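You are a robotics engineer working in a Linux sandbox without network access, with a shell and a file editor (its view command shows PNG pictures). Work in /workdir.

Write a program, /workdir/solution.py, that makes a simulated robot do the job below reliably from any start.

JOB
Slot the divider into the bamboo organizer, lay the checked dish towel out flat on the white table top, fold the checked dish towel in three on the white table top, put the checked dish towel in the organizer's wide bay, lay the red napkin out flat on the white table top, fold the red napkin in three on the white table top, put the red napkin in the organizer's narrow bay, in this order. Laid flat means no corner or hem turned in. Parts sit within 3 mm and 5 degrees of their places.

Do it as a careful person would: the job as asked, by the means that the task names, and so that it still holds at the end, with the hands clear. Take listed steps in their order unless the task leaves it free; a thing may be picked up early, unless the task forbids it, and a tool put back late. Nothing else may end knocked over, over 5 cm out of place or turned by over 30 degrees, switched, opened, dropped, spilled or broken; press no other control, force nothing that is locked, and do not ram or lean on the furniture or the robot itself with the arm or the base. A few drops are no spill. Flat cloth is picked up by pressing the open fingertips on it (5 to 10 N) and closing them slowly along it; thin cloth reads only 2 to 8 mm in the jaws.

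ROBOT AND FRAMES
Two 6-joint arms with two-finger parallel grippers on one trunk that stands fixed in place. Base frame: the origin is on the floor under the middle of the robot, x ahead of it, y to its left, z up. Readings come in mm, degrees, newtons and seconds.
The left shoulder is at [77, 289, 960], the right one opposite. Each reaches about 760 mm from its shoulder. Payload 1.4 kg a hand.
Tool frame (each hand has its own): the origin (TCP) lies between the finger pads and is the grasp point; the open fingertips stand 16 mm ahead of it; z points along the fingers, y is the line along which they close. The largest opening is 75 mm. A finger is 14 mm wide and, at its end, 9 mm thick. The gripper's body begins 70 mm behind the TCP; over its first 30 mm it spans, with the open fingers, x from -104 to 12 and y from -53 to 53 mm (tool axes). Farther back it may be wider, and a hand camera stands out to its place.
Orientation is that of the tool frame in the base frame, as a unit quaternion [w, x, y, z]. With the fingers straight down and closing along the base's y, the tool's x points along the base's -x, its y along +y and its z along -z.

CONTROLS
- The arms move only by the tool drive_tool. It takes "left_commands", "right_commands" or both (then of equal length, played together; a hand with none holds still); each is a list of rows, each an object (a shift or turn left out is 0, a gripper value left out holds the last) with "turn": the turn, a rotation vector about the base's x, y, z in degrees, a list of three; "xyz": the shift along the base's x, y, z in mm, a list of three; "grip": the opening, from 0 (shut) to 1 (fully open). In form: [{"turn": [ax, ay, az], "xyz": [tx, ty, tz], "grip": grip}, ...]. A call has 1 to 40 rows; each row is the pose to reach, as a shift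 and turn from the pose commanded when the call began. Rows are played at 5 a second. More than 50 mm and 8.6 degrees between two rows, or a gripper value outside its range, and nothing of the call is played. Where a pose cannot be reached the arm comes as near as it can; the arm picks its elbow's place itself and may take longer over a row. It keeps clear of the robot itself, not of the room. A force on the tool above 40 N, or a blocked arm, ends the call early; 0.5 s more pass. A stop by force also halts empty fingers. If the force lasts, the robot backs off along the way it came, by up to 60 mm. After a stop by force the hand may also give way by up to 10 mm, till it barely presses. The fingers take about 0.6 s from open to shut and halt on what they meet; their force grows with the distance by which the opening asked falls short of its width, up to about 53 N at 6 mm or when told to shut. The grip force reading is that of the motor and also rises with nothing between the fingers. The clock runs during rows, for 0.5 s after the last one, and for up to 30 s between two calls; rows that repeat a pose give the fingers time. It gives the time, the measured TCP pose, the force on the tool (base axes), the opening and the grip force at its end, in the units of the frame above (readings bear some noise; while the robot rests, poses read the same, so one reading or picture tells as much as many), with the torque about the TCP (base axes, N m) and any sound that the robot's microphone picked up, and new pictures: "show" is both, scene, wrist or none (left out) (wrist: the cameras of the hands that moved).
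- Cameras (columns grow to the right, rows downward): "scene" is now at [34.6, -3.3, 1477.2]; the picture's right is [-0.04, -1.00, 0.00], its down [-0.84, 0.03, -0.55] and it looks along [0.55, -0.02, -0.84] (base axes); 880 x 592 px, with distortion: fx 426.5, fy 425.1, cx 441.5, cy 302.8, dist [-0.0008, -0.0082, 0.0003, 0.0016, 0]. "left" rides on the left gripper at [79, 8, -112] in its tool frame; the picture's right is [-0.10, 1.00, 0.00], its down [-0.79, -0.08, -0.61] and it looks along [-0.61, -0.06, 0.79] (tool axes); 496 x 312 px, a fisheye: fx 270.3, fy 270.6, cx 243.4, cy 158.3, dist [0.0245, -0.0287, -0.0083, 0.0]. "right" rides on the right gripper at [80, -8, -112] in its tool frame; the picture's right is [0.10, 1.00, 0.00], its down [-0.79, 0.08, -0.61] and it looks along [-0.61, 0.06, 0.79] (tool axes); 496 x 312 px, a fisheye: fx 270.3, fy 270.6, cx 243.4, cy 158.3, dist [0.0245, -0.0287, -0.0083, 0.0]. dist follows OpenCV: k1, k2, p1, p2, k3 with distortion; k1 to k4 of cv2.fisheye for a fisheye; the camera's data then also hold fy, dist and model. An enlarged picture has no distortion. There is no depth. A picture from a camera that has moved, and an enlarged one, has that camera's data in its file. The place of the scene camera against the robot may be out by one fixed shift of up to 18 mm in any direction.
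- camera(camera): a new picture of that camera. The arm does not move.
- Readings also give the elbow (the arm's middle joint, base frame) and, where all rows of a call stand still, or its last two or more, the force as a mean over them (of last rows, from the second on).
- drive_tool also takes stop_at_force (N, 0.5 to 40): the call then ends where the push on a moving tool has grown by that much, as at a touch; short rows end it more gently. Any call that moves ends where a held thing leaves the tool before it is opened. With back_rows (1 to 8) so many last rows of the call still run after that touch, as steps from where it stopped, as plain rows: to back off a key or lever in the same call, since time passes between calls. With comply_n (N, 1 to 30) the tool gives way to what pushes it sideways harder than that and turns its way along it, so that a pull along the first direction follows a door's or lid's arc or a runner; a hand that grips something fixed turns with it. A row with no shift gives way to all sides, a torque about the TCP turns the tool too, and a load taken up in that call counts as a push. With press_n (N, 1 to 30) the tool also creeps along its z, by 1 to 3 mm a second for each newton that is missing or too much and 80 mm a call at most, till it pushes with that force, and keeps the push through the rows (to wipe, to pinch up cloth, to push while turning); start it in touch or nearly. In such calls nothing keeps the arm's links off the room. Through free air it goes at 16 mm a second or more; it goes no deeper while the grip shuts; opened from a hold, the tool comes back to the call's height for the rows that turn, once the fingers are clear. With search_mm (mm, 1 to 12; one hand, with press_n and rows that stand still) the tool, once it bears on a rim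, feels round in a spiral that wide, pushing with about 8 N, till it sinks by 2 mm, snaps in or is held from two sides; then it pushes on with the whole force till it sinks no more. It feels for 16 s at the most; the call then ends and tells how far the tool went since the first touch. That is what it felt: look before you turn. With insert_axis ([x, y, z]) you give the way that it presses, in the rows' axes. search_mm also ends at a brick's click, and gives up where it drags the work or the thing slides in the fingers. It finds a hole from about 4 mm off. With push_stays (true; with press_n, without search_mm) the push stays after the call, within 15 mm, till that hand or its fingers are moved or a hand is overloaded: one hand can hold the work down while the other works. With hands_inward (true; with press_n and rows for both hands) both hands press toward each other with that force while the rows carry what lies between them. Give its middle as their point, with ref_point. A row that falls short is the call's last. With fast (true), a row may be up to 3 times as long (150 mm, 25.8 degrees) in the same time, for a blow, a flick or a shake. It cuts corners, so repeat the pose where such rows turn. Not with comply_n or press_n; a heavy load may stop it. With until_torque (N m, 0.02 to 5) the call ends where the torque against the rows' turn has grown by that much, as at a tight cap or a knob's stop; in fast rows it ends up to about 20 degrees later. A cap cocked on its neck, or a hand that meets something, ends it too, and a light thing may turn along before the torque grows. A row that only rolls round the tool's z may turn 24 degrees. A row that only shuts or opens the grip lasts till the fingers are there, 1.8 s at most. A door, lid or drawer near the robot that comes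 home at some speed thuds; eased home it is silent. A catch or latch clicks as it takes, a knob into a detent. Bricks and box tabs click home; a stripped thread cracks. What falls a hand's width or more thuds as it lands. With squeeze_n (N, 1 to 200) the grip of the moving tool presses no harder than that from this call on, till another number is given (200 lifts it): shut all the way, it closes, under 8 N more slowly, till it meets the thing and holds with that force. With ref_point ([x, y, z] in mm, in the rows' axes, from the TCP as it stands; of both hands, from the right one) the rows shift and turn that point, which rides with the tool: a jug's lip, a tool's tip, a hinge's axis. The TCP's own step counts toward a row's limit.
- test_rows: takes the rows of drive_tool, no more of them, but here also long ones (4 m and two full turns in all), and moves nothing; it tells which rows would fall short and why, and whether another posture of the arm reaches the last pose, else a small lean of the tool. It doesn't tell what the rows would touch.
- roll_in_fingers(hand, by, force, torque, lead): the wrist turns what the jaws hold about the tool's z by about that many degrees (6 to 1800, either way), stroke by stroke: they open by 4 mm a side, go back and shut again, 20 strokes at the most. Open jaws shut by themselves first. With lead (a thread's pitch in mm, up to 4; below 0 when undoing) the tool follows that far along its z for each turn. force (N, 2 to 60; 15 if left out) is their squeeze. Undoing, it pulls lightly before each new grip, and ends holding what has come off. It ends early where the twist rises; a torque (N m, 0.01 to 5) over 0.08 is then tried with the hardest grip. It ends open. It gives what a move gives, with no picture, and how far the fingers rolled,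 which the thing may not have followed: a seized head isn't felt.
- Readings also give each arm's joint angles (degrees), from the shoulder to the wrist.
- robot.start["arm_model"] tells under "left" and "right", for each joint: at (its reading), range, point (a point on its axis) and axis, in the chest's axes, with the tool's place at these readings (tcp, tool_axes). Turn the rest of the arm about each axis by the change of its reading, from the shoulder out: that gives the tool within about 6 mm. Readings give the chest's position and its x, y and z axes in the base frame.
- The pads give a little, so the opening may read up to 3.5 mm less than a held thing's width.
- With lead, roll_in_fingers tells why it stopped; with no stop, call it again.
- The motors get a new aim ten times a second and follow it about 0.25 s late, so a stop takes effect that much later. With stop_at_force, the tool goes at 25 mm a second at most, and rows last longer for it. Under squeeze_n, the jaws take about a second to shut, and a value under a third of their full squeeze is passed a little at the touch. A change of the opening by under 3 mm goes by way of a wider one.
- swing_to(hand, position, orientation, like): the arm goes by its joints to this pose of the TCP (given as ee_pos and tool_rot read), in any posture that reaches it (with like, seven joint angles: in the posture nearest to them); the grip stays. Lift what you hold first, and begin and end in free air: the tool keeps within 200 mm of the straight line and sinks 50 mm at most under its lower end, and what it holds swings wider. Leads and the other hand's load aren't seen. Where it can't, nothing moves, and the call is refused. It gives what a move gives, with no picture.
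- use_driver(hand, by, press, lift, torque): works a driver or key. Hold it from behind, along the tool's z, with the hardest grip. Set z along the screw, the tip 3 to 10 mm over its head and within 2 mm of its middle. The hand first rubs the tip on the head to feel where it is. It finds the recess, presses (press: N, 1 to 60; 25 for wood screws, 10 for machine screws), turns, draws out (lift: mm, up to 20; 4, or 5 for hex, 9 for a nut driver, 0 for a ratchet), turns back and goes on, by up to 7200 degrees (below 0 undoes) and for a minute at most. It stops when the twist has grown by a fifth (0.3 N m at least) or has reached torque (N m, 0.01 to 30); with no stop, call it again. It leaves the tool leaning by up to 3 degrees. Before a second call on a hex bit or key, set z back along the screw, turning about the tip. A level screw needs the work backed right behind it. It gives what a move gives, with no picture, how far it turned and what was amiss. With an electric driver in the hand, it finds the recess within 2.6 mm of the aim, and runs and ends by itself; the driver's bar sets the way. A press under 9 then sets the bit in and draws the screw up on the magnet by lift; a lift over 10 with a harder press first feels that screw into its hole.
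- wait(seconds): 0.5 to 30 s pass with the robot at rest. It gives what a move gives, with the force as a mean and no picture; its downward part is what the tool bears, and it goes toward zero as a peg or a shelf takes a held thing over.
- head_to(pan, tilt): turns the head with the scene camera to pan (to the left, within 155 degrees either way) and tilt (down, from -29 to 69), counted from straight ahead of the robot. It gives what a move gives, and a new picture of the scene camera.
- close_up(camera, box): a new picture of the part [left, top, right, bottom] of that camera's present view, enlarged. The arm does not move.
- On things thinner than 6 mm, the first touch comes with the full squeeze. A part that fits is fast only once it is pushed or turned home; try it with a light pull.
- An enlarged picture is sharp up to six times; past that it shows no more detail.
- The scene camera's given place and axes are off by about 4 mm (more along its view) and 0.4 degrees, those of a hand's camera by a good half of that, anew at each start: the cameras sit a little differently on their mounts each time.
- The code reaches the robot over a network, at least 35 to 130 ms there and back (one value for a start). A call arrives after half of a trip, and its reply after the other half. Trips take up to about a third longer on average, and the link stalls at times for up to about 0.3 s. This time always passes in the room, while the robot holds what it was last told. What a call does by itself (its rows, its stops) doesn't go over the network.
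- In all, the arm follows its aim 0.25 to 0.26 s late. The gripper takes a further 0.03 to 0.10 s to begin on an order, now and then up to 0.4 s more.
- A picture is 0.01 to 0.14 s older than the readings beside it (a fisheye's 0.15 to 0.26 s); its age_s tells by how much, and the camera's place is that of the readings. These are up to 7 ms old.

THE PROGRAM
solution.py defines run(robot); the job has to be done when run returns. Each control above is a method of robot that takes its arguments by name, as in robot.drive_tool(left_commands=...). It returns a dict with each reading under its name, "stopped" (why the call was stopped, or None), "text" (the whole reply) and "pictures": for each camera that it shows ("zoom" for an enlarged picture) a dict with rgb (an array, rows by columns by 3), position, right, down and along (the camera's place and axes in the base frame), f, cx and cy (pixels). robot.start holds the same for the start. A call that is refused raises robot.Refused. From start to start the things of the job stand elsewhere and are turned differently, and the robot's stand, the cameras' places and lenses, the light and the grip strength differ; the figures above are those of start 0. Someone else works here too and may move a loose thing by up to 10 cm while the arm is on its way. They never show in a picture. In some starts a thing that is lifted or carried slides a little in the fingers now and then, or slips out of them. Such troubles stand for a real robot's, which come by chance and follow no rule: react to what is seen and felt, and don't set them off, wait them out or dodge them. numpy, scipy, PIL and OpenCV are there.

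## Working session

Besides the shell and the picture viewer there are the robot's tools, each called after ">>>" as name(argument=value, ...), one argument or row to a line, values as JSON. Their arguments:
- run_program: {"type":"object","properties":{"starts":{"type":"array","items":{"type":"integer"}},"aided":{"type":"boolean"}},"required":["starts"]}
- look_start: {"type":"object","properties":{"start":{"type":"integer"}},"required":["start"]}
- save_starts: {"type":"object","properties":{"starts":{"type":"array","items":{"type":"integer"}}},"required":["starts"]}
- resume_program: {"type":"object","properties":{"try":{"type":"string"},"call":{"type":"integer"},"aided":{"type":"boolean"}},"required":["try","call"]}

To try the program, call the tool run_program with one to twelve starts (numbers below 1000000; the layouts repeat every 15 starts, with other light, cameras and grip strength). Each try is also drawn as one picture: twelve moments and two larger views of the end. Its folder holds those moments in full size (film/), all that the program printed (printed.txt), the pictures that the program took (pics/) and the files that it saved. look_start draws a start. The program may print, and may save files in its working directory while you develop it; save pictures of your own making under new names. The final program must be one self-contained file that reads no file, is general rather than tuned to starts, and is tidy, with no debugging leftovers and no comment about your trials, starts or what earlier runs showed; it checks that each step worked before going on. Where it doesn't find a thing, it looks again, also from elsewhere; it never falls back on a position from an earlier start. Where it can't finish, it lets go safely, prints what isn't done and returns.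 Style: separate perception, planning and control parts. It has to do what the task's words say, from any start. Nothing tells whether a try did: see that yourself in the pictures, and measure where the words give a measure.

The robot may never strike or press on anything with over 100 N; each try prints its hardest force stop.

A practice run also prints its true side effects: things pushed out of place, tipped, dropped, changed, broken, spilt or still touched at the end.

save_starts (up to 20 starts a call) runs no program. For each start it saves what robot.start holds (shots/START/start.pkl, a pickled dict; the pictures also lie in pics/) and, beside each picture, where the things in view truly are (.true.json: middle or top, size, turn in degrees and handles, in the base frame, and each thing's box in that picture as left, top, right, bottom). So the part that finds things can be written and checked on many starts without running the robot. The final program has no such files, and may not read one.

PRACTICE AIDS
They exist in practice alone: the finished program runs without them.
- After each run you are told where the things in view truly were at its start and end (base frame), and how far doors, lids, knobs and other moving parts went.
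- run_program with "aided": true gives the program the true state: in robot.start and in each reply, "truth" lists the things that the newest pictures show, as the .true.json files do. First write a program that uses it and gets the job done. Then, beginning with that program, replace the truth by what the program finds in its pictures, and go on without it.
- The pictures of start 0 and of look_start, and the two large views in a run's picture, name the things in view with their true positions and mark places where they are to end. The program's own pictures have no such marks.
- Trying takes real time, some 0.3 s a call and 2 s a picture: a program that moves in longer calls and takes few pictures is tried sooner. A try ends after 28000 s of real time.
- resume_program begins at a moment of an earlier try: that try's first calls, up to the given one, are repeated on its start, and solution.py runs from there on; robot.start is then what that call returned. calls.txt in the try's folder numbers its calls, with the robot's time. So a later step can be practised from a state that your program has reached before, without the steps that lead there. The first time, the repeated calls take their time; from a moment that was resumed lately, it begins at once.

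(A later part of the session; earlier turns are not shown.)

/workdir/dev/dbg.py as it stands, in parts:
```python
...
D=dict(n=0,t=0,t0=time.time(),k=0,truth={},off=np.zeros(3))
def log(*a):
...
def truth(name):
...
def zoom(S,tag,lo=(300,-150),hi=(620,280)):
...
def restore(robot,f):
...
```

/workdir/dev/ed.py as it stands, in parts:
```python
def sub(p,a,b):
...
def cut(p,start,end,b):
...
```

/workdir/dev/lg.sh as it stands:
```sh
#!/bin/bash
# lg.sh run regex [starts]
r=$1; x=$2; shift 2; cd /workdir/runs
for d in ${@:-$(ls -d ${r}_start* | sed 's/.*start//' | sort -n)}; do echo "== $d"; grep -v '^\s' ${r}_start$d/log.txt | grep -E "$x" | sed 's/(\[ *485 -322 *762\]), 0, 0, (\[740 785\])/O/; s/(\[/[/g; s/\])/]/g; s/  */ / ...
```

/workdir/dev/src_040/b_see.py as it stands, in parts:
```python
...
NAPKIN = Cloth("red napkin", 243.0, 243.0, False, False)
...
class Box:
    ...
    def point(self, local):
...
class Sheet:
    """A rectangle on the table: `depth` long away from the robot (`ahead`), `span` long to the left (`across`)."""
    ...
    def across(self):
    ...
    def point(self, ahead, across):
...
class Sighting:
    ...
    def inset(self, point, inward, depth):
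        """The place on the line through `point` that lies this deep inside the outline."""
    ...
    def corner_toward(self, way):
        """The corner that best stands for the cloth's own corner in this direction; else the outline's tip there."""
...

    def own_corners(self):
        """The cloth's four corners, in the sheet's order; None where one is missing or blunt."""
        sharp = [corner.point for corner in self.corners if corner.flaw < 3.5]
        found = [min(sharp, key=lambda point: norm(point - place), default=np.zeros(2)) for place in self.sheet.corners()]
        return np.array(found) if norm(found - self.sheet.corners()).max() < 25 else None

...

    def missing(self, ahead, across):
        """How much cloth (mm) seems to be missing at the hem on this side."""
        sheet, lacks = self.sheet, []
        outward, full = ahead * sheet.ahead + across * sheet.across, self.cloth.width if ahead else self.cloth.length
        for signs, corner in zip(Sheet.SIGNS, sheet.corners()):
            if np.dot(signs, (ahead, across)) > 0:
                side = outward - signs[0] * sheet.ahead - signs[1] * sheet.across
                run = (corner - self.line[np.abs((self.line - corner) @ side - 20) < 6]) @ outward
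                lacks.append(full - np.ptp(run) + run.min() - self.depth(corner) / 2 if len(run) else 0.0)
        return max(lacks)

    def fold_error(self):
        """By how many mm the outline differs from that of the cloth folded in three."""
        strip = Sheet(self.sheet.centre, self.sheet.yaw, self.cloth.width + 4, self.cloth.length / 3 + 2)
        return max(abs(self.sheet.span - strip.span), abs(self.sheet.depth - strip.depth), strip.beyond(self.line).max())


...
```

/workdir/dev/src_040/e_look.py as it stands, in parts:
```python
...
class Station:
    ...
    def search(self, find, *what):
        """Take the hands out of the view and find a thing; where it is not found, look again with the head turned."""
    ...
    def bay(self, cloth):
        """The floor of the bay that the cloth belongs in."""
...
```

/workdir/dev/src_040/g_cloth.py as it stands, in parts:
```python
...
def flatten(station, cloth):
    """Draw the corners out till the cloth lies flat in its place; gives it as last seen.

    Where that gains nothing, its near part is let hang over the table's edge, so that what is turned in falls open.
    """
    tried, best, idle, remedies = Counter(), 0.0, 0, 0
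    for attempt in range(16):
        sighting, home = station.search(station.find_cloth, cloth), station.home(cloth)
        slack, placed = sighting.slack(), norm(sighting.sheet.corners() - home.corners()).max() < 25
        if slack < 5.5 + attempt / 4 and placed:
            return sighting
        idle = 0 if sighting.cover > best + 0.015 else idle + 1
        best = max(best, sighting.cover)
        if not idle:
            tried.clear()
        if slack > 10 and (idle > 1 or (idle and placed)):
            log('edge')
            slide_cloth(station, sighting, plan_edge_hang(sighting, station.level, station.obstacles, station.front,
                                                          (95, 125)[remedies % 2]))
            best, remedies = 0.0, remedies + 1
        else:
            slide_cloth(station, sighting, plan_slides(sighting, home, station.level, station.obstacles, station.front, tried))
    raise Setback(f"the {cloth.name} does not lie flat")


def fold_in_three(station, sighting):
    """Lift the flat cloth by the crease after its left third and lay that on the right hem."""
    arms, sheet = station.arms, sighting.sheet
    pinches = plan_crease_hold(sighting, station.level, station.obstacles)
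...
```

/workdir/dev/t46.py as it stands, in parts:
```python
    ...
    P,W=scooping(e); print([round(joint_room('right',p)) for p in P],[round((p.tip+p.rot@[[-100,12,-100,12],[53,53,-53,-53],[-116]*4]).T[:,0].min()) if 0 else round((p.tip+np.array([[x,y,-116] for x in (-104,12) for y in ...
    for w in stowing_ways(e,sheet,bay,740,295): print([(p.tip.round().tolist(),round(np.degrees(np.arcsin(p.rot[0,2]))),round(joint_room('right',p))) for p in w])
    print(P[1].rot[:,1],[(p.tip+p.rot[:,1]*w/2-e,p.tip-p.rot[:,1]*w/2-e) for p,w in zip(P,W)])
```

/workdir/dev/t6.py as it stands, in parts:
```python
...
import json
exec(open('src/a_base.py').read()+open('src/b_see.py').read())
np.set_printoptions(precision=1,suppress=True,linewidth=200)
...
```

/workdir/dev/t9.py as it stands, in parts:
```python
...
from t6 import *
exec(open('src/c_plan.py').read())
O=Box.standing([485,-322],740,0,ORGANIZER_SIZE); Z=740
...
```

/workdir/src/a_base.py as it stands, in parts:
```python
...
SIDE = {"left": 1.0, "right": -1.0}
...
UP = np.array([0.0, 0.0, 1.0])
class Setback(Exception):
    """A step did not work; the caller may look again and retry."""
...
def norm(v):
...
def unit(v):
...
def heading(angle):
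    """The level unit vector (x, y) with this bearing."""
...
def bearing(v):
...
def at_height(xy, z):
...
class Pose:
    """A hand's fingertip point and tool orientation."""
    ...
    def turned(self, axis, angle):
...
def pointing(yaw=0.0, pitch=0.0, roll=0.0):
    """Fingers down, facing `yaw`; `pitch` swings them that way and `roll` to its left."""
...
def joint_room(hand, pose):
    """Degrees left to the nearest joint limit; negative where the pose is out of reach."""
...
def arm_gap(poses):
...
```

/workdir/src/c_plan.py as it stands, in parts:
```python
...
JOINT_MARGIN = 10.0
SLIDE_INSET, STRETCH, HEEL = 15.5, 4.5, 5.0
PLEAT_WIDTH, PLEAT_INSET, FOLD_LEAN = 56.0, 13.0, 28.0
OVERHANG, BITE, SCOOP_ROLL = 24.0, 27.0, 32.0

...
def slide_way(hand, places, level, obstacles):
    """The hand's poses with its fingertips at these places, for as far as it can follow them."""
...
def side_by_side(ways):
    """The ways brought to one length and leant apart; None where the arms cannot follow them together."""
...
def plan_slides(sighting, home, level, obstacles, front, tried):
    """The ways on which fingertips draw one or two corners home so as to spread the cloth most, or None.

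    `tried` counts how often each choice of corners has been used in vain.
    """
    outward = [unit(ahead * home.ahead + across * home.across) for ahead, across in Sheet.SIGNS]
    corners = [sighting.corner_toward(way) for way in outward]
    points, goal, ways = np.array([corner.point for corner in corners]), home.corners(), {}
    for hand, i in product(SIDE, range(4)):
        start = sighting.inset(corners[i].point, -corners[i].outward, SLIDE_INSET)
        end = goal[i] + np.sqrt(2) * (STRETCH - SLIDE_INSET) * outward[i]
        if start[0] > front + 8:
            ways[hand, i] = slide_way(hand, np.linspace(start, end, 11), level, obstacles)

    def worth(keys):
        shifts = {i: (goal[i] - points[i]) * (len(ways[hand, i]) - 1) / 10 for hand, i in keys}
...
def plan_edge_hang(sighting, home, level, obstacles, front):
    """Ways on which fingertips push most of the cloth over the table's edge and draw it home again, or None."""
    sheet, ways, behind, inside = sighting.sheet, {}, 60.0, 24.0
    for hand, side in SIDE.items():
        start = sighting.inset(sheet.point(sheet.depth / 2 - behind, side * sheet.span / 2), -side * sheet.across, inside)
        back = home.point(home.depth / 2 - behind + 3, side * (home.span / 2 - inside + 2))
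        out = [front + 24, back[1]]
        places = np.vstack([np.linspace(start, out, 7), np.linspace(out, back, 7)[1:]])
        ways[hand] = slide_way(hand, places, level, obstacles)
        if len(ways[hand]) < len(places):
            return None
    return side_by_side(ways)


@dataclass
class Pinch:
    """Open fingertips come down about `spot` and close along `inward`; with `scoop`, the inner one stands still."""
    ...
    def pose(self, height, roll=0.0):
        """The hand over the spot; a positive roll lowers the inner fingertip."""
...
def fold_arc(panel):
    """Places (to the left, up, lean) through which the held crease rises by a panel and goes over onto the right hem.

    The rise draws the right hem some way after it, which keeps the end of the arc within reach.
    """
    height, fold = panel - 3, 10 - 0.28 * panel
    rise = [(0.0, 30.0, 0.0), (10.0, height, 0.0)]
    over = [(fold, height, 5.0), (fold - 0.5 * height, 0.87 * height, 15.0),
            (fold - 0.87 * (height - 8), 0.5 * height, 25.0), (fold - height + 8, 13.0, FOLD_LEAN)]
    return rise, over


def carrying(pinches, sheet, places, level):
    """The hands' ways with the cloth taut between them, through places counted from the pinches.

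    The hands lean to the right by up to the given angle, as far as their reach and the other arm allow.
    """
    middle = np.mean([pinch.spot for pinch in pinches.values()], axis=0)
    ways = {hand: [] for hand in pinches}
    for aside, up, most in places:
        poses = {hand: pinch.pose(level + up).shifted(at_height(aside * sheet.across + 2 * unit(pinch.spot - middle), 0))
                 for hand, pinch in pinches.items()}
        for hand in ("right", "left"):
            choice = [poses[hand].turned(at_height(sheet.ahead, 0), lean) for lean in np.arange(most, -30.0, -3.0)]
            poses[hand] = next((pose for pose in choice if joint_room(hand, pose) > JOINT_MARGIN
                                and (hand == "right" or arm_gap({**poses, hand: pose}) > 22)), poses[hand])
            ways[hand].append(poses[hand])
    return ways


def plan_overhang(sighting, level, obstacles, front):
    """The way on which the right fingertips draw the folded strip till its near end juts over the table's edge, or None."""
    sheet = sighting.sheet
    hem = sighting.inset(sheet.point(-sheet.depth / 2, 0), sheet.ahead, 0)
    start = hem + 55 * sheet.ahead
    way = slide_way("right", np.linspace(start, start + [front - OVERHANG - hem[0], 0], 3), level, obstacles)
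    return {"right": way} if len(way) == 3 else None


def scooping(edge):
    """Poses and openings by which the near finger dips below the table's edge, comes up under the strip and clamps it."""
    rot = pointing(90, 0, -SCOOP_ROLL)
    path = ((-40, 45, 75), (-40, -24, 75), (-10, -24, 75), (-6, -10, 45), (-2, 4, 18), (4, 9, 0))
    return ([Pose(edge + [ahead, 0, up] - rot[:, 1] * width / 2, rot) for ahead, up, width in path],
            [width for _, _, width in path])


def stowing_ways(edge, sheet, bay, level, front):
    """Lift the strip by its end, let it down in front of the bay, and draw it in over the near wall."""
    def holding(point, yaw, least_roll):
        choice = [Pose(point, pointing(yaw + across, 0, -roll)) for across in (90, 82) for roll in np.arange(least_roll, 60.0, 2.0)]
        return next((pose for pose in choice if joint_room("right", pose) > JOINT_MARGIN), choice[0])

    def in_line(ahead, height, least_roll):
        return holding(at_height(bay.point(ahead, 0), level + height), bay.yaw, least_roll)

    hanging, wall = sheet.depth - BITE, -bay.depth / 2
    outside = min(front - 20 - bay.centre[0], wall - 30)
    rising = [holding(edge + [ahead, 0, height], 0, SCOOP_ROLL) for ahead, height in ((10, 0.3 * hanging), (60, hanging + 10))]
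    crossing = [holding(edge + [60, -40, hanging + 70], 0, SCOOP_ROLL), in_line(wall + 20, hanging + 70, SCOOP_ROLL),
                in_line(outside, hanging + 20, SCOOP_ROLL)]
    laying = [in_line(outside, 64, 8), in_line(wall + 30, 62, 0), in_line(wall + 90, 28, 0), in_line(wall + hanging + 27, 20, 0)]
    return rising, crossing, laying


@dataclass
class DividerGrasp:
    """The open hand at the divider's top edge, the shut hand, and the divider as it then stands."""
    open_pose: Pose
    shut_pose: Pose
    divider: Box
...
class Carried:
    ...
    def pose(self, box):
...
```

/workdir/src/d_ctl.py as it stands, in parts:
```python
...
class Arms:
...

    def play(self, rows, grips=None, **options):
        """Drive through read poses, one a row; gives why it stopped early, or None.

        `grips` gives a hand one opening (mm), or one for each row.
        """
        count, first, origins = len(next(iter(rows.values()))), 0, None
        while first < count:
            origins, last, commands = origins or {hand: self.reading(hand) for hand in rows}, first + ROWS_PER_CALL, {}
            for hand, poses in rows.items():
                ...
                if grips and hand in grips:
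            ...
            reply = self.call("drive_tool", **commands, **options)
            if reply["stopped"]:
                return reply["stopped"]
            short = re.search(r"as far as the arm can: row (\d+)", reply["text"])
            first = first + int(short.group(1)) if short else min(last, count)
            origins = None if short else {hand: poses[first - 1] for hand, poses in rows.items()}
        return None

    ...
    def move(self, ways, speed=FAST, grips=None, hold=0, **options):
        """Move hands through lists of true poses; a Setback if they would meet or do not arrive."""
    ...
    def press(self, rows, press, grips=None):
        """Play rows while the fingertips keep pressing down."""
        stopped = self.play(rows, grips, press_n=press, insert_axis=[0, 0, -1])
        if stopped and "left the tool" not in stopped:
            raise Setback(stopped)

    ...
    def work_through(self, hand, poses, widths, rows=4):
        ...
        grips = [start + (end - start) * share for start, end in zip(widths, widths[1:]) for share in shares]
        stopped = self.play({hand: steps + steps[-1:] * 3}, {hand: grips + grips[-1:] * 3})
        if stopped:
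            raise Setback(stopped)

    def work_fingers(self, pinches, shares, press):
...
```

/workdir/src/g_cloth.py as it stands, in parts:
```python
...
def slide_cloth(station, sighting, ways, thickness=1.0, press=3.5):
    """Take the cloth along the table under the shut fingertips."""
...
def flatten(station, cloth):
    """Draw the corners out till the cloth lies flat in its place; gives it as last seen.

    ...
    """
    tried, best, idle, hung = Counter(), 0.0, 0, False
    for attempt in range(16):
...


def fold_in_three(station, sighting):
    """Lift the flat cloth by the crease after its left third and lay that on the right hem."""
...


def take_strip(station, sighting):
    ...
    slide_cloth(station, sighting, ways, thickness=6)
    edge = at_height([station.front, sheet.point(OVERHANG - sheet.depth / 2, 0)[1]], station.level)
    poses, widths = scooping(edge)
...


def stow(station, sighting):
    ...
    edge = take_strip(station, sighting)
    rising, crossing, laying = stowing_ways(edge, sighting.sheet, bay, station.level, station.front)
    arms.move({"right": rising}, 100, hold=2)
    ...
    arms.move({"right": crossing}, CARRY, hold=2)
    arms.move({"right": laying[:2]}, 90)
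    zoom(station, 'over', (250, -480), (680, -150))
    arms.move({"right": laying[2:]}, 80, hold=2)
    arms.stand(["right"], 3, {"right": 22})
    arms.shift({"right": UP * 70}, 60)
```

```bash
cd /workdir && W=170 dev/lg.sh 043 'cover (0.[349]|1)|edge|SETB|pinched|\] top|\] dip|\] hang|clamp|Error' | sed 's/ t=[0-9]*//; s/cover //; s/| true.*\]\]//; s/look //' | grep -v 'slack inf fold 1[0-9][0-9]'; grep -h -B1 -A3 '!' runs/043_start{1,7,28}/log.txt | grep '!' | cut -c1-200; python3 dev/sh.py 043 'dip|under|clamp|hang|over|done' 7 275 175
```

```text
== 1
[74] che 0.98 c [454.7 65.9] [263.7 371.4] yaw 0.0 slack 20.6 fold 242.07  75
[74] edge
[85] che 1.02 c [444. 59.1] [267.7 382.8] yaw -0.13 slack 4.46 fold 253.44  
[96] pinched {'left': 2.9, 'right': 2.3}
[100] top [[312, 139, 783], [311, -25, 741], [577, -32, 741], [578, 142, 744]]
[110] che 0.36 c [447.8 17.5] [268.6 135.1] yaw -3.99 slack 249.08 fold 7.62  75
[121] dip [-0.2 -0.6 -1.3] [[286, 95, 744], [282, -41, 741], [550, -45, 756], [553, 86, 746]]
[124] SETBACK stopped in row 11 (right hand): the held thing left the tool; the commanded pose is now the measured one
== 7
[78] che 0.98 c [452.1 66.4] [263.4 371.4] yaw 0.16 slack 19.98 fold 242.1  
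[78] edge
[94] che 1.03 c [441.7 60.4] [267.5 383.8] yaw -0.3 slack 3.51 fold 254.47  
[106] pinched {'left': 2.5, 'right': 2.8}
[110] top [[310, 139, 840], [308, -23, 741], [575, -31, 741], [576, 138, 744]]
[120] che 0.36 c [449.6 1.4] [269.5 134.9] yaw -11.38 slack 250.3 fold 7.08  755
[134] dip [-1.3 0.3 0.6] [[272, -42, 741], [537, -73, 754], [553, 58, 746], [289, 92, 744]]
[137] SETBACK stopped in row 11 (right hand): the held thing left the tool; the commanded pose is now the measured one
== 26
[74] che 0.99 c [457.6 60.1] [264.7 373.2] yaw 0.29 slack 18.78 fold 243.87 
[74] edge
[89] che 1.03 c [443.9 60.1] [268.4 382.8] yaw -0.42 slack 3.6 fold 253.45  
[100] pinched {'left': 2.4, 'right': 2.2}
[104] top [[309, 139, 842], [308, -27, 741], [574, -34, 741], [572, 156, 742]]
[114] che 0.36 c [454.1 10.4] [268.8 133.5] yaw -8.66 slack inf fold 8.19  761.
[130] dip [-0.5 -0.2 39.4] [[276, -38, 742], [541, -58, 743], [551, 74, 745], [289, 97, 744]]
[133] SETBACK stopped in row 8 (right hand): the held thing left the tool; the commanded pose is now the measured one
== 28
[77] che 0.99 c [454.4 60.4] [263.9 373.3] yaw -0.05 slack 20.21 fold 243.92 
[77] edge
[93] che 1.03 c [441.7 60.2] [268.2 383.7] yaw -0.6 slack 3.62 fold 254.37  
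[104] pinched {'left': 2.1, 'right': 3.2}
[106] SETBACK the arms would come too near each other
== 31
[73] che 0.98 c [455. 66.2] [262.2 373.2] yaw 0.11 slack 18.96 fold 243.87  7
[73] edge
[88] che 1.03 c [444.7 60. ] [267.2 383.5] yaw -0.54 slack 4.45 fold 254.2  
[99] pinched {'left': 2.7, 'right': 3.0}
[108] top [[320, 169, 741], [323, -37, 741], [588, -32, 741], [579, 135, 878]]
[118] che 0.37 c [444.9 2. ] [273.7 134.6] yaw -3.31 slack inf fold 9.04  763.0
[128] dip [-0.8 -0.1 1.4] [[284, 78, 743], [280, -56, 741], [546, -65, 756], [552, 74, 742]]
[132] clamped 7.1
[135] hang 4.0 [[314, -34, 1025], [386, -58, 789], [411, 64, 785], [337, 87, 1039]]
[179] edge
[210] edge
[257] edge
[287] edge
[313] edge
[343] edge
[362] SETBACK the red napkin does not lie flat
== 46
[73] che 0.98 c [456.4 62.5] [262.5 372.4] yaw -0.01 slack 17.69 fold 243.08 
[73] edge
[89] che 1.02 c [444.5 60. ] [266. 383.6] yaw -0.29 slack 3.97 fold 254.26  
[100] pinched {'left': 2.7, 'right': 2.7}
[105] top [[315, 144, 741], [313, -29, 741], [579, -33, 741], [578, 135, 803]]
[115] che 0.36 c [447.3 18.6] [267. 134.] yaw -2.77 slack 247.96 fold 5.67  747.
[130] dip [-1.3 1. 31.1] [[281, 91, 744], [280, -44, 741], [548, -44, 746], [548, 89, 747]]
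[134] clamped 7.9
[137] hang 3.1 [[320, -19, 1018], [376, -39, 794], [399, 79, 774], [337, 100, 1026]]
[175] edge
[186] red 0.99 c [443.3 95.8] [241.4 242. ] yaw -0.92 slack 4.24 fold 158.98  
[194] pinched {'left': 2.2, 'right': 2.2}
[198] top [[323, 47, 741], [565, 31, 741], [568, 143, 793], [323, 151, 791]]
[208] red 0.32 c [443.3 70.4] [242.5 78.4] yaw -1.2 slack 165.12 fold 4.58  764.
[218] dip [0.4 0.2 1.7] [[281, 107, 741], [282, 28, 741], [529, 39, 742], [525, 120, 741]]
[222] clamped 3.4
[225] hang 2.9 [[338, 114, 987], [330, 32, 1001], [387, 28, 775], [379, 108, 813]]
[119 t=170]    ! right hand out of reach, approached as far as the arm can: row 6 (row 6: the arm would meet the robot's body; short by 12.0 mm and 0.0 degrees)
[124 t=177]    ! stopped in row 11 (right hand): the held thing left the tool; the commanded pose is now the measured one
[95 t=136]    ! left hand out of reach, approached as far as the arm can: row 14 (row 14: the arm would meet the other arm; short by 7.0 mm and 0.0 degrees)
[137 t=199]    ! stopped in row 11 (right hand): the held thing left the tool; the commanded pose is now the measured one
(1925, 1050)
```

View /workdir/dev/s.png

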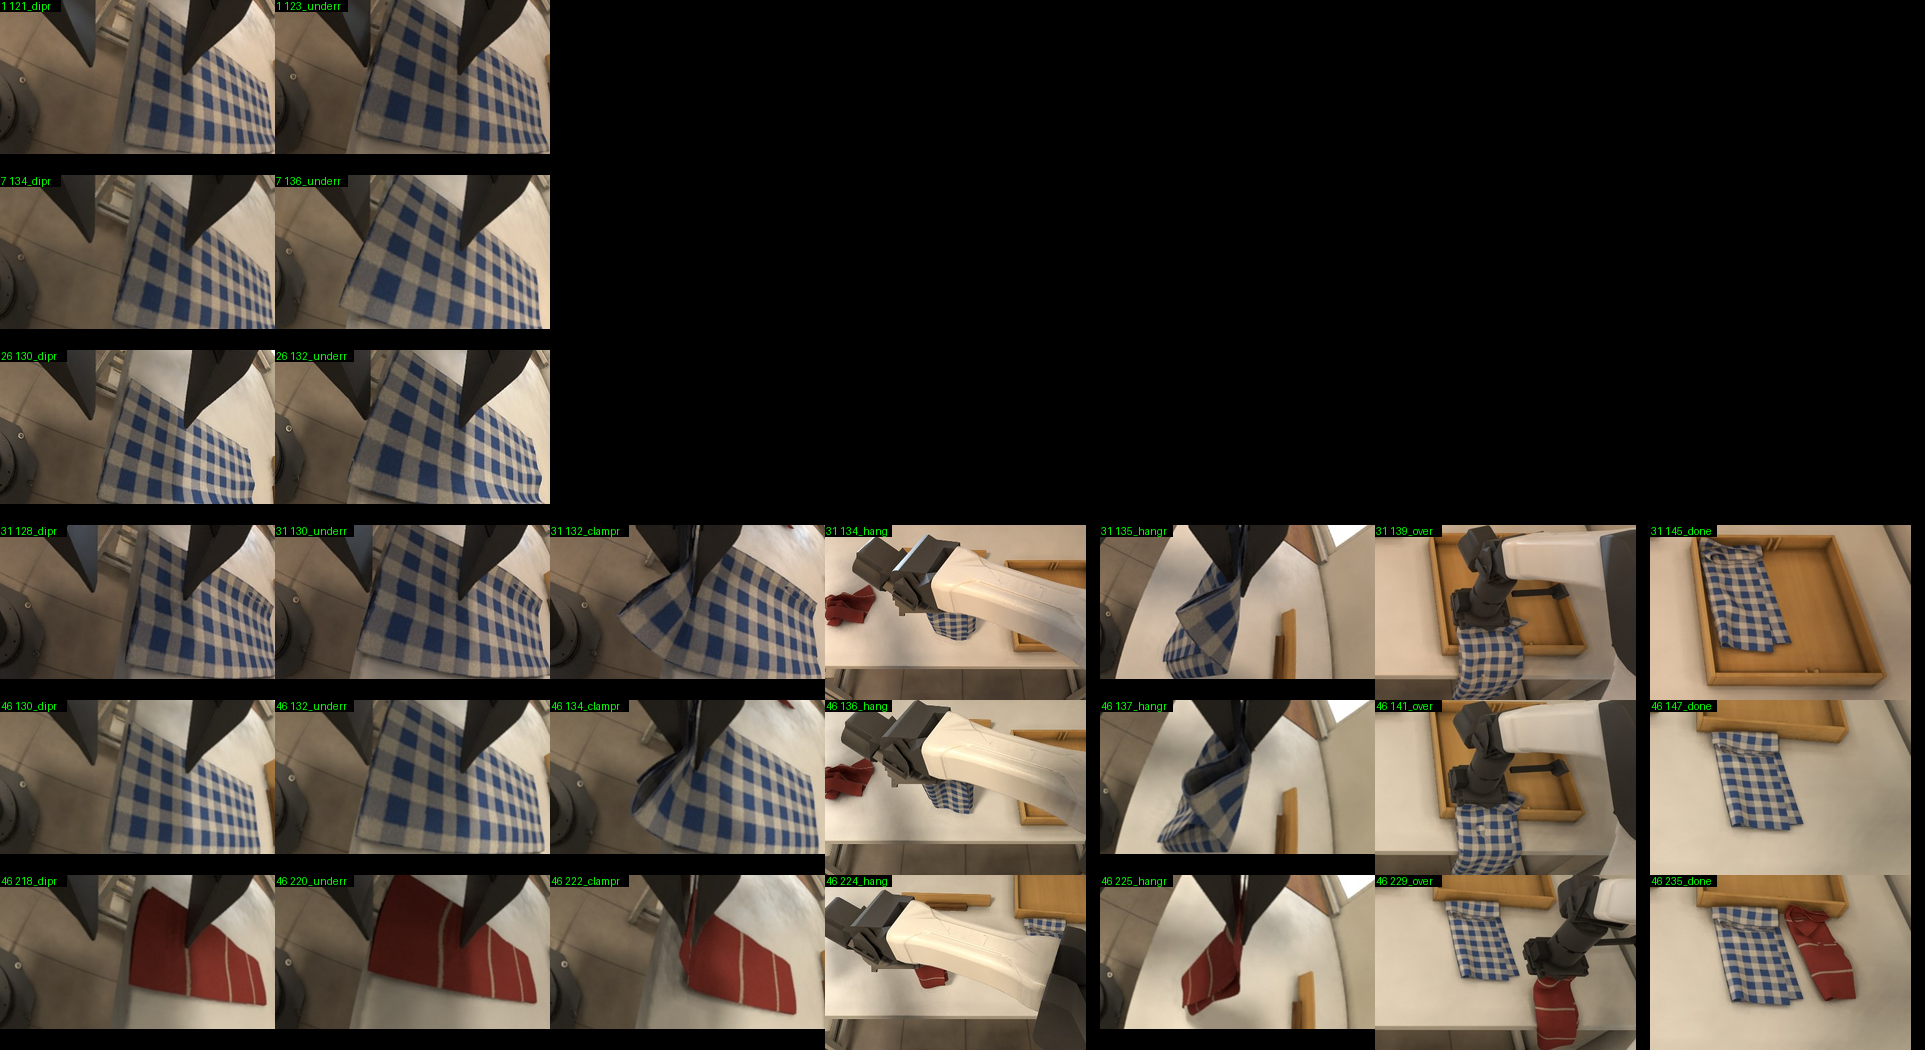

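```bash
cd /workdir && sed -n '/^12[5-9] \|^13[0-9] \|^14[0-7] /p' runs/043_start46/calls.txt | cut -c1-200; grep -E '^\[(12[0-9]|13[0-9]|14[0-7]) ' runs/043_start46/log.txt | cut -c1-220;  grep -E 'look red' runs/043_start31/log.txt | sed 's/look red cover//; s/fold.*true//' | cut -c1-200; python3 dev/sh.py 043 'lookr' 9 200 200 31; cp dev/s.png dev/s1.png; python3 dev/zc.py 043 0,0,1,1 2 880 31:139 46:141
```

```text
125 180.0 s drive_tool
126 180.8 s drive_tool
127 181.6 s drive_tool
128 182.4 s drive_tool
129 183.2 s drive_tool
130 183.3 s camera
131 185.8 s drive_tool
132 185.8 s camera
133 194.7 s drive_tool
134 194.8 s camera
135 198.9 s drive_tool
136 199.0 s close_up
137 199.1 s camera
138 203.9 s drive_tool
139 208.2 s drive_tool
140 208.3 s camera
141 208.4 s close_up
142 212.9 s drive_tool
143 214.3 s drive_tool
144 216.6 s drive_tool
145 221.4 s drive_tool
146 221.6 s camera
147 221.7 s close_up
[120 t=172] match right [1. 2.] 0.97 z -2.07 off [-1.6 -3. ]
[124 t=179]    ! right hand out of reach, approached as far as the arm can: row 5 (row 5: the arm would meet the robot's body; short by 5.0 mm and 0.0 degrees)
[125 t=180]    ! right hand out of reach, approached as far as the arm can: row 1 (row 1: the arm would meet the robot's body; short by 17.0 mm and 0.0 degrees)
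[126 t=181]    ! right hand out of reach, approached as far as the arm can: row 1 (row 1: the arm would meet the robot's body; short by 26.0 mm and 0.0 degrees)
[127 t=182]    ! right hand out of reach, approached as far as the arm can: row 1 (row 1: the arm would meet the robot's body; short by 31.0 mm and 0.0 degrees)
[128 t=182]    ! right hand out of reach, approached as far as the arm can: row 1 (row 1: the arm would meet the robot's body; short by 32.0 mm and 0.0 degrees)
[129 t=183]    ! right hand out of reach, approached as far as the arm can: row 1 (row 1: the arm would meet the robot's body; short by 30.0 mm and 0.0 degrees)
[130 t=183] dip [-1.3  1.  31.1] [[281, 91, 744], [280, -44, 741], [548, -44, 746], [548, 89, 747]]
[134 t=195] clamped 7.9
[137 t=199] hang 3.1 [[320, -19, 1018], [376, -39, 794], [399, 79, 774], [337, 100, 1026]]
[147 t=221] {'name': 'checked dish towel', 'centre': [516.0, -284.0, 745.0], 'corners': [[395.0, -227.0, 742.0], [402.0, -361.0, 741.0], [600.0, -352.0, 743.0], [611.0, -218.0, 741.0]], 'top_z': 766.0}
[147 t=221] keep inc
[147 t=229]  0.28 c [480.9 349. ] [111.3 129.3] yaw 26.66 slack inf  [[414, 399, 741], [418, 287, 741], [564, 294, 746], [516, 414, 753]] 804.0
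[157 t=247]  0.62 c [429.8  39.5] [153.  235.5] yaw -28.14 slack inf  [[309, -15, 744], [440, -108, 741], [552, 101, 741], [397, 191, 743]] 776.0
[168 t=271]  0.58 c [444.9 188. ] [212.8 164.5] yaw 29.92 slack inf  [[317, 205, 741], [380, 59, 741], [581, 194, 741], [489, 282, 741]] 782.0
[179 t=290]  0.82 c [454.6  80.9] [242.  199.8] yaw 0.85 slack 46.45  [[328, 177, 743], [332, -26, 741], [574, -18, 741], [570, 179, 743]] 748.0
[194 t=317]  0.84 c [440.1  84.4] [243.3 203.9] yaw 1.29 slack 45.9  [[315, 182, 743], [320, -23, 741], [561, -10, 741], [561, 187, 744]] 747.0
[210 t=344]  0.84 c [440.7 116.5] [243.5 203.6] yaw -2.44 slack 41.73  [[313, 17, 741], [555, 13, 741], [567, 214, 742], [323, 223, 741]] 744.0
[226 t=374]  0.83 c [443.4 102.6] [241.3 203.6] yaw -0.79 slack 44.95  [[321, 205, 741], [321, -1, 741], [561, -1, 741], [566, 197, 743]] 746.0
[241 t=396]  0.79 c [447.5  98.7] [236.5 193.9] yaw 4.22 slack 49.12  [[321, 184, 741], [332, -17, 741], [567, 11, 741], [564, 212, 741]] 747.0
[257 t=422]  0.8 c [453.7  91. ] [236.7 197.5] yaw -2.7 slack 45.5  [[332, -2, 741], [569, -18, 741], [574, 183, 747], [332, 200, 741]] 750.0
[272 t=451]  0.83 c [444.1  91.2] [240.  203.7] yaw 1.52 slack 40.96  [[322, 191, 745], [324, -14, 741], [565, -3, 741], [563, 198, 745]] 748.0
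[287 t=472]  0.84 c [437.6 102.2] [243.1 202.5] yaw -1.93 slack 42.13  [[311, 5, 741], [553, 1, 741], [563, 199, 746], [319, 210, 744]] 750.0
[302 t=499]  0.83 c [451.8 107.4] [239.9 203.1] yaw -2.86 slack 42.04  [[327, 10, 741], [568, -1, 741], [574, 197, 749], [336, 216, 744]] 754.0
[313 t=516]  0.84 c [448.4  71.5] [244.1 202.7] yaw -3.48 slack 41.69  [[320, -24, 741], [563, -38, 741], [574, 162, 748], [332, 182, 744]] 754.0
[328 t=545]  0.83 c [447.7 103.1] [241.7 203.7] yaw -0.66 slack 41.84  [[328, 208, 744], [324, 2, 741], [566, 3, 741], [568, 202, 748]] 755.0
[343 t=566]  0.84 c [441.6  96.8] [243.9 203.2] yaw 0.32 slack 42.69  [[319, 200, 744], [319, -8, 741], [562, -1, 741], [561, 198, 748]] 754.0
[354 t=588]  0.83 c [450.5  96.4] [239.6 204.2] yaw -3.45 slack 38.82  [[322, 2, 741], [564, -10, 741], [571, 192, 742], [340, 208, 744]] 757.0
(1800, 400)
```

View /workdir/dev/s.png

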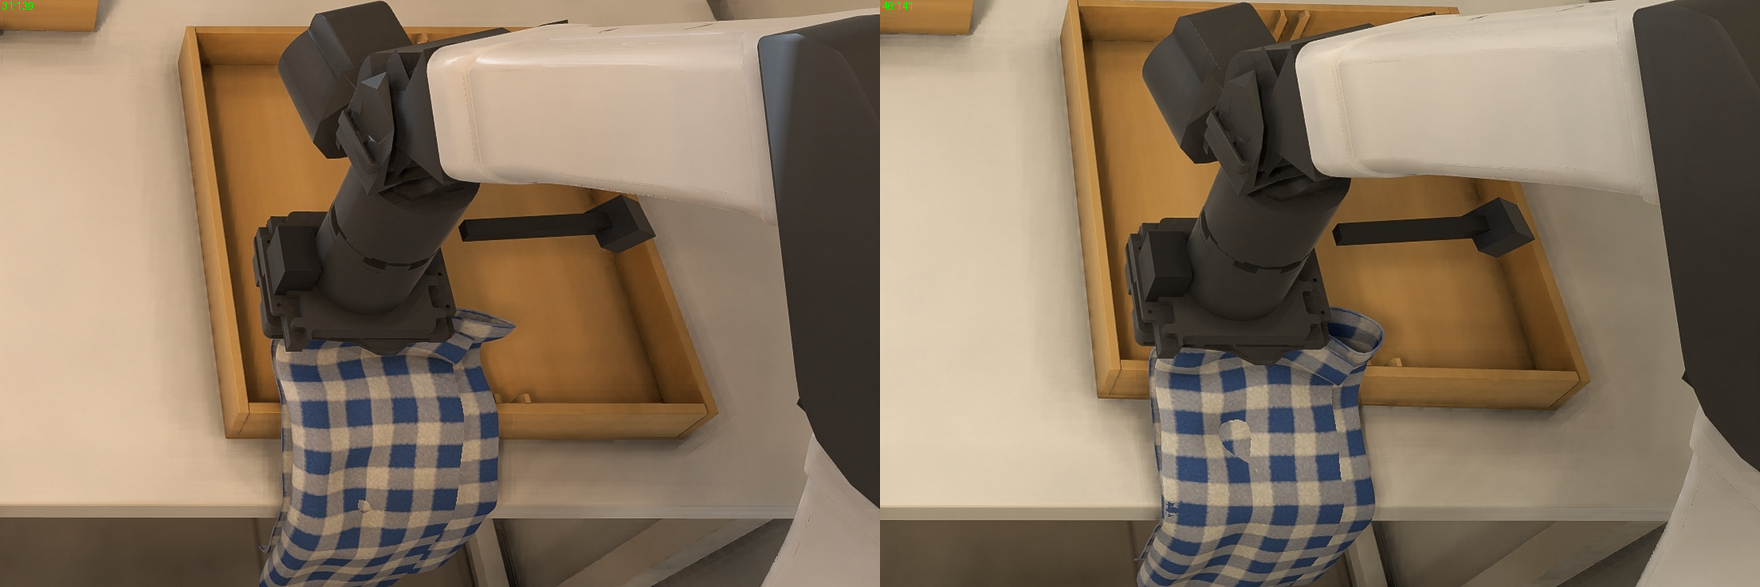

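View /workdir/dev/s1.png

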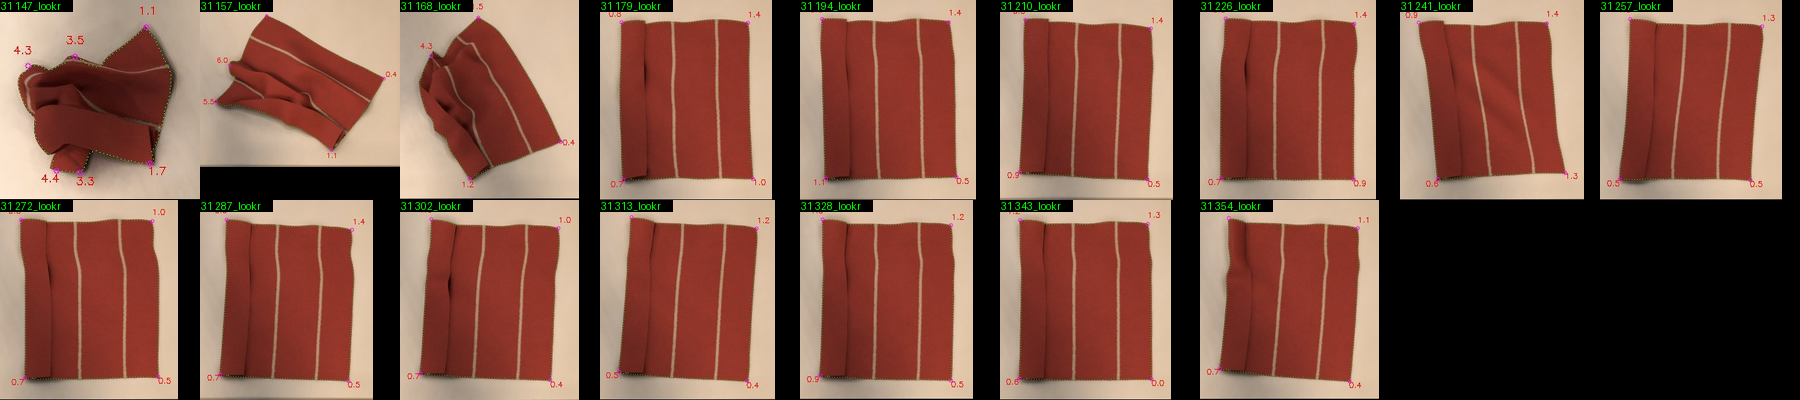

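```bash
cd /workdir && grep -h '\] fold ' runs/043_start*/log.txt | cut -c1-150; cat > /tmp/e.py <<'E'
exec(open('dev/ed.py').read())
sub('c_plan.py','SLIDE_INSET, STRETCH, HEEL = 15.5, 4.5, 5.0','SLIDE_INSET, HEM_INSET, STRETCH, HEEL, TRAIL = 15.5, 7.0, 4.5, 5.0, 8.0')
sub('c_plan.py','''    outward = [unit(ahead * home.ahead + across * home.across) for ahead, across in Sheet.SIGNS]
    corners = [sighting.corner_toward(way) for way in outward]
''','''    outward = [unit(ahead * home.ahead + across * home.across) for ahead, across in Sheet.SIGNS]
    corners = [sighting.corner_toward(heading(bearing(way) + sighting.turned())) for way in outward]
''')
sub('b_see.py','    def own_corners(self):','''    def turned(self):
        """By how much a fairly spread cloth is turned from lying with its long hems across."""
        sheet = self.sheet
        lengthwise = self.cloth.length > self.cloth.width and sheet.depth > sheet.span + 40
        return (sheet.yaw - lengthwise * np.copysign(90, sheet.yaw)) * (self.cover > 0.5)

    def own_corners(self):''')
cut('b_see.py','    def missing(self','    def fold_error','')
sub('c_plan.py','home.depth / 2 - behind + 3,','home.depth / 2 - behind + TRAIL,')
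sub('c_plan.py','@dataclass\nclass Pinch','''def plan_stretch(sighting, level, obstacles, end):
    """Ways on which fingertips on the very side hems draw the near (-1) or far (1) end of the cloth apart, or None."""
    sheet, ways = sighting.sheet, {}
    for hand, side in SIDE.items():
        start = sighting.inset(sheet.point(end * (sheet.depth / 2 - 22), side * sheet.span / 2), -side * sheet.across, HEM_INSET)
        apart = side * ((sighting.cloth.length - sheet.span) / 2 + TRAIL) * sheet.across
        ways[hand] = slide_way(hand, np.linspace(start, start + apart, 3), level, obstacles)
    return side_by_side(ways) if all(ways.values()) else None


@dataclass
class Pinch''')
sub('c_plan.py','''    rise = [(0.0, 30.0, 0.0), (10.0, height, 0.0)]
    over = [(fold, height, 5.0), (fold - 0.5 * height, 0.87 * height, 15.0),
            (fold - 0.87 * (height - 8), 0.5 * height, 25.0), (fold - height + 8, 13.0, FOLD_LEAN)]
''','''    rise = [(0.0, 30.0, 6.0), (10.0, height, 14.0)]
    over = [(fold, height, 18.0), (fold - 0.5 * height, 0.87 * height, 22.0),
            (fold - 0.87 * (height - 8), 0.5 * height, 26.0), (fold - height + 8, 13.0, FOLD_LEAN)]
''')
sub('c_plan.py','''            poses[hand] = next((pose for pose in choice if joint_room(hand, pose) > JOINT_MARGIN
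                                and (hand == "right" or arm_gap({**poses, hand: pose}) > 22)), poses[hand])
''','''            poses[hand] = max(choice, key=lambda pose: 5 * min(joint_room(hand, pose), JOINT_MARGIN)
                              + (hand == "left") * min(arm_gap({**poses, hand: pose}), 32))
''')
cut('c_plan.py','def plan_overhang','@dataclass\nclass DividerGrasp','''def plan_overhang(sighting, level, obstacles, front):
    """The way on which the right fingertips square the folded strip and draw its end out over the table's edge, or None."""
    sheet, behind = sighting.sheet, 55.0
    start = sighting.inset(sheet.point(-sheet.depth / 2, 0), sheet.ahead, 0) + behind * sheet.ahead
    end = [front - OVERHANG - TRAIL + behind, sheet.centre[1]]
    way = slide_way("right", np.linspace(start, end, 3), level, obstacles)
    if len(way) < 3:
        return None
    return {"right": [Pose(pose.tip, way[0].turned(UP, -sheet.yaw * i / 2).rot) for i, pose in enumerate(way)]}


def scooping(edge):
    """Poses and openings by which the near finger dips below the table's edge, comes up under the strip and clamps it."""
    poses, widths = [], []
    for ahead, up, width, roll in ((-31, 45, 75, 25), (-31, -19, 75, 25), (-9, -21, 75, 31), (-5, -9, 45, 31),
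                                   (-1, 4, 18, 31), (6, 9, 0, 31)):
        rot = pointing(90, 0, -roll)
        poses.append(Pose(edge + [ahead, 0, up] - rot[:, 1] * width / 2, rot))
        widths.append(width)
    return poses, widths


def stowing_ways(edge, cloth, bay, level):
    """Lift the strip by its end, brush its tail over the bay's near wall, and lay it down in the bay."""
    def holding(point, yaw, least_roll):
        choice = [Pose(point, pointing(yaw + across, 0, -roll)) for across in (90, 82) for roll in np.arange(least_roll, 60.0, 2.0)]
        return next((pose for pose in choice if joint_room("right", pose) > JOINT_MARGIN), choice[0])

    def in_line(ahead, height, least_roll):
        return holding(at_height(bay.point(ahead, 0), level + height), bay.yaw, least_roll)

    hanging, wall, end = cloth.width - BITE, -bay.depth / 2, cloth.width / 2 - BITE + 4
    rising = [holding(edge + [ahead, 0, height], 0, 31) for ahead, height in ((10, 0.3 * hanging), (60, hanging + 20))]
    crossing = [holding(edge + [50, -30, hanging + 75], 0, 31), in_line(wall - 20, hanging + 75, 24),
                in_line(wall - 45, hanging + 60, 20), in_line(wall - 45, hanging + 8, 16)]
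    laying = [in_line(wall + 60, 0.85 * hanging, 16), in_line(wall + 140, 0.45 * hanging, 0), in_line(end - 25, 30, 0), in_line(end, 20, 0)]
    return rising, crossing, laying


''')
sub('c_plan.py','OVERHANG, BITE, SCOOP_ROLL = 24.0, 27.0, 32.0','OVERHANG, BITE = 18.0, 29.0')
sub('d_ctl.py','''        stopped = self.play({hand: steps + steps[-1:] * 3}, {hand: grips + grips[-1:] * 3})
        if stopped:
            raise Setback(stopped)
''','''        stopped = self.play({hand: steps + steps[-1:] * 3}, {hand: grips + grips[-1:] * 3}, heed_slips=False)
        if stopped:
            raise Setback(stopped)
''')
sub('d_ctl.py','def play(self, rows, grips=None, **options):','def play(self, rows, grips=None, heed_slips=True, **options):')
sub('d_ctl.py','''            if reply["stopped"]:
                return reply["stopped"]
            short = re.search(r"as far as the arm can: row (\\d+)", reply["text"])
''','''            if reply["stopped"] and (heed_slips or "left the tool" not in reply["stopped"]):
                return reply["stopped"]
            short = re.search(r"(?:as far as the arm can:|stopped in) row (\\d+)", reply["text"])
''')
sub('d_ctl.py','''        stopped = self.play(rows, grips, press_n=press, insert_axis=[0, 0, -1])
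        if stopped and "left the tool" not in stopped:
''','''        stopped = self.play(rows, grips, heed_slips=False, press_n=press, insert_axis=[0, 0, -1])
        if stopped:
''')
sub('g_cloth.py','sheet.point(OVERHANG - sheet.depth / 2, 0)[1]]','sheet.centre[1]]')
sub('g_cloth.py','stowing_ways(edge, sighting.sheet, bay, station.level, station.front)','stowing_ways(edge, sighting.cloth, bay, station.level)')
sub('g_cloth.py',"""    arms.move({"right": laying[:2]}, 90)
    zoom(station, 'over', (250, -480), (680, -150))
    arms.move({"right": laying[2:]}, 80, hold=2)
""","""    zoom(station, 'over', (250, -480), (680, -150)); log('over', arms.pose('right').tip - D['off'], np.array(truth(sighting.cloth.name)['corners']).astype(int).tolist())
    arms.move({"right": laying}, 80, hold=2); log('laid', arms.pose('right').tip - D['off'])
""")
cut('g_cloth.py','    tried, best, idle, hung','def fold_in_three','''    tried, best, idle, remedies = Counter(), 0.0, 0, 0
    for attempt in range(16):
        sighting, home = station.search(station.find_cloth, cloth), station.home(cloth)
        slack, corners = sighting.slack(), sighting.sheet.corners()
        placed = norm(corners - home.corners()).max() < 20 and corners[:, 0].min() > station.front + 3
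        if slack < 5.5 + attempt / 4 and placed:
            return sighting
        idle, best = 0 if sighting.cover > best + 0.015 else idle + 1, max(best, sighting.cover)
        if not idle:
            tried.clear()
        squared = slack < 70 and abs(sighting.turned()) < 10
        ways = None
        if slack > 5.5 and (squared or (idle > 1 and sighting.cover > 0.7)):
            if remedies % 4 == 0:
                ways, best = plan_edge_hang(sighting, home, station.level, station.obstacles, station.front), 0.0
            elif remedies % 4 < 3 and cloth.length - sighting.sheet.span > 10:
                ways = plan_stretch(sighting, station.level, station.obstacles, (-1) ** remedies)
            remedies += 1; log('edge', remedies, ways is not None)
        slide_cloth(station, sighting, ways or plan_slides(sighting, home, station.level, station.obstacles, station.front, tried))
    raise Setback(f"the {cloth.name} does not lie flat")


''')
E
python3 /tmp/e.py; sed -i 's/stowing_ways(e,sheet,bay,740,295)/stowing_ways(e,TOWEL if y==0 else NAPKIN,bay,740)/' dev/t46.py; python3 dev/t46.py | cut -c1-220; python3 dev/t45.py | cut -c1-130 | grep -v Sheet;  cat > dev/y9.py <<'E'
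@guarded
def run(robot):
    S=restore(robot,'/workdir/runs/043_start31/s0.pkl'); flatten(S,NAPKIN)
E
dev/mk.sh dbg.py y9.py; grep -n -E '^(17[0-9]|19[0-9]) ' runs/043_start31/calls.txt | grep -E 'camera|close'
```

```text
[85 t=116] fold {'left': (([567. , 122.7]), 0, (26.0)), 'right': (([326.3, 123.2]), 0, (20.0))}
[89 t=128] fold {'left': (([567.5, 123. ]), 0, (26.0)), 'right': (([326.1, 124.7]), 0, (20.0))}
[93 t=125] fold {'left': (([565.5, 122.8]), -1, (26.0)), 'right': (([325.3, 125.3]), -1, (20.0))}
[88 t=123] fold {'left': (([567.9, 122.8]), -1, (20.0)), 'right': (([328.7, 125. ]), -1, (14.0))}
[89 t=125] fold {'left': (([566.9, 123.3]), 0, (26.0)), 'right': (([327.8, 124.5]), 0, (26.0))}
[186 t=288] fold {'left': (([553.6, 134.3]), -1, (26.0)), 'right': (([339.2, 137.8]), -1, (32.0))}
[94 t=132] fold {'left': (([564.7, 123.7]), 0, (26.0)), 'right': (([324.3, 124.9]), 0, (26.0))}
[54, 65, 60, 60, 60, 60] [201, 201, 213, 204, 197, 196] [49, 49, 57, 48, 41, 40]
[([305.0, 0.0, 810.0], 31, 58), ([355.0, 0.0, 993.0], 31, 21)]
[([345.0, -30.0, 1048.0], 31, 10), ([315.0, -260.0, 1048.0], 24, 13), ([290.0, -260.0, 1033.0], 22, 11), ([290.0, -260.0, 981.0], 16, 18)]
[([395.0, -260.0, 938.0], 16, 32), ([475.0, -260.0, 845.0], 0, 24), ([566.0, -260.0, 770.0], 0, 16), ([591.0, -260.0, 760.0], 4, 12)]
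[-0.9  0.  -0.4] [(array([-31.,   0.,  45.]), array([37. , -0. , 76.7])), (array([-31.,   0., -19.]), array([37. , -0. , 12.7])), (array([ -9.,   0., -21.]), array([55.3, -0. , 17.6])), (array([-5.,  0., -9.]), array([33
[43, 53, 58, 57, 56, 56] [201, 201, 213, 204, 197, 196] [49, 49, 57, 48, 41, 40]
[([305.0, 70.0, 804.0], 31, 47), ([355.0, 70.0, 974.0], 31, 13)]
[([345.0, 40.0, 1029.0], 37, 12), ([315.0, -406.0, 1029.0], 24, 11), ([290.0, -406.0, 1014.0], 20, 15), ([290.0, -406.0, 962.0], 16, 20)]
[([395.0, -406.0, 922.0], 16, 16), ([475.0, -406.0, 836.0], 0, 20), ([556.0, -406.0, 770.0], 0, 20), ([582.0, -406.0, 760.0], 2, 15)]
[-0.9  0.  -0.4] [(array([-31.,   0.,  45.]), array([37. ,  0. , 76.7])), (array([-31.,   0., -19.]), array([37. ,  0. , 12.7])), (array([ -9.,   0., -21.]), array([55.3,  0. , 17.6])), (array([-5.,  0., -9.]), array([33
0 {'left': (array([526.9, 225.2, 740. ]), array([323.8, 226.7, 740. ]), array([534.9, 227.2, 740. ])), 'right': (array([ 526.6, -1
{'left': (array([572. , 122.7]), np.float64(-1.5908633618514466e-14), np.float64(26.0)), 'right': (array([336. , 122.7]), np.float
0 {'left': (array([574. , 122.7, 770. ]), 6, 36), 'right': (array([334. , 122.7, 770. ]), 6, 53)} 42
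1 {'left': (array([574. , 132.7, 864.3]), -7, 36), 'right': (array([334. , 132.7, 864.3]), 14, 48)} 33
2 {'left': (array([574. ,  97. , 864.3]), -3, 26), 'right': (array([334. ,  97. , 864.3]), 18, 58)} 38
3 {'left': (array([574. ,  34.8, 848.2]), -5, 12), 'right': (array([334. ,  34.8, 848.2]), 22, 57)} 45
4 {'left': (array([574. ,  -4.2, 802.2]), -10, 15), 'right': (array([334. ,  -4.2, 802.2]), 26, 42)} 51
5 {'left': (array([574. , -19.3, 753. ]), -11, 15), 'right': (array([334. , -19.3, 753. ]), 28, 36)} 53
0 {'left': (array([507.9, 190.1, 740. ]), array([323.6, 191.3, 740. ]), array([515.9, 192.1, 740. ])), 'right': (array([507.2,  -1
{'left': (array([553. , 134.2]), np.float64(7.106414158193101e-15), np.float64(32.0)), 'right': (array([336. , 134.2]), np.float64
0 {'left': (array([555. , 134.2, 770. ]), -24, 70), 'right': (array([334. , 134.2, 770. ]), 6, 50)} 32
1 {'left': (array([555. , 144.2, 818. ]), -16, 66), 'right': (array([334. , 144.2, 818. ]), 14, 55)} 32
2 {'left': (array([555. , 121.6, 818. ]), -12, 62), 'right': (array([334. , 121.6, 818. ]), 18, 60)} 32
3 {'left': (array([555. ,  82.6, 807.9]), -8, 55), 'right': (array([334. ,  82.6, 807.9]), 22, 62)} 32
4 {'left': (array([555. ,  60.7, 779. ]), -4, 50), 'right': (array([334. ,  60.7, 779. ]), 26, 54)} 32
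5 {'left': (array([555. ,  51.6, 753. ]), -2, 47), 'right': (array([334. ,  51.6, 753. ]), 28, 49)} 32
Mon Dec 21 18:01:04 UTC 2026
173:173 280.4 s camera
174:174 280.5 s camera
178:178 289.9 s camera
179:179 290.1 s close_up
193:193 316.7 s camera
194:194 316.8 s close_up
```

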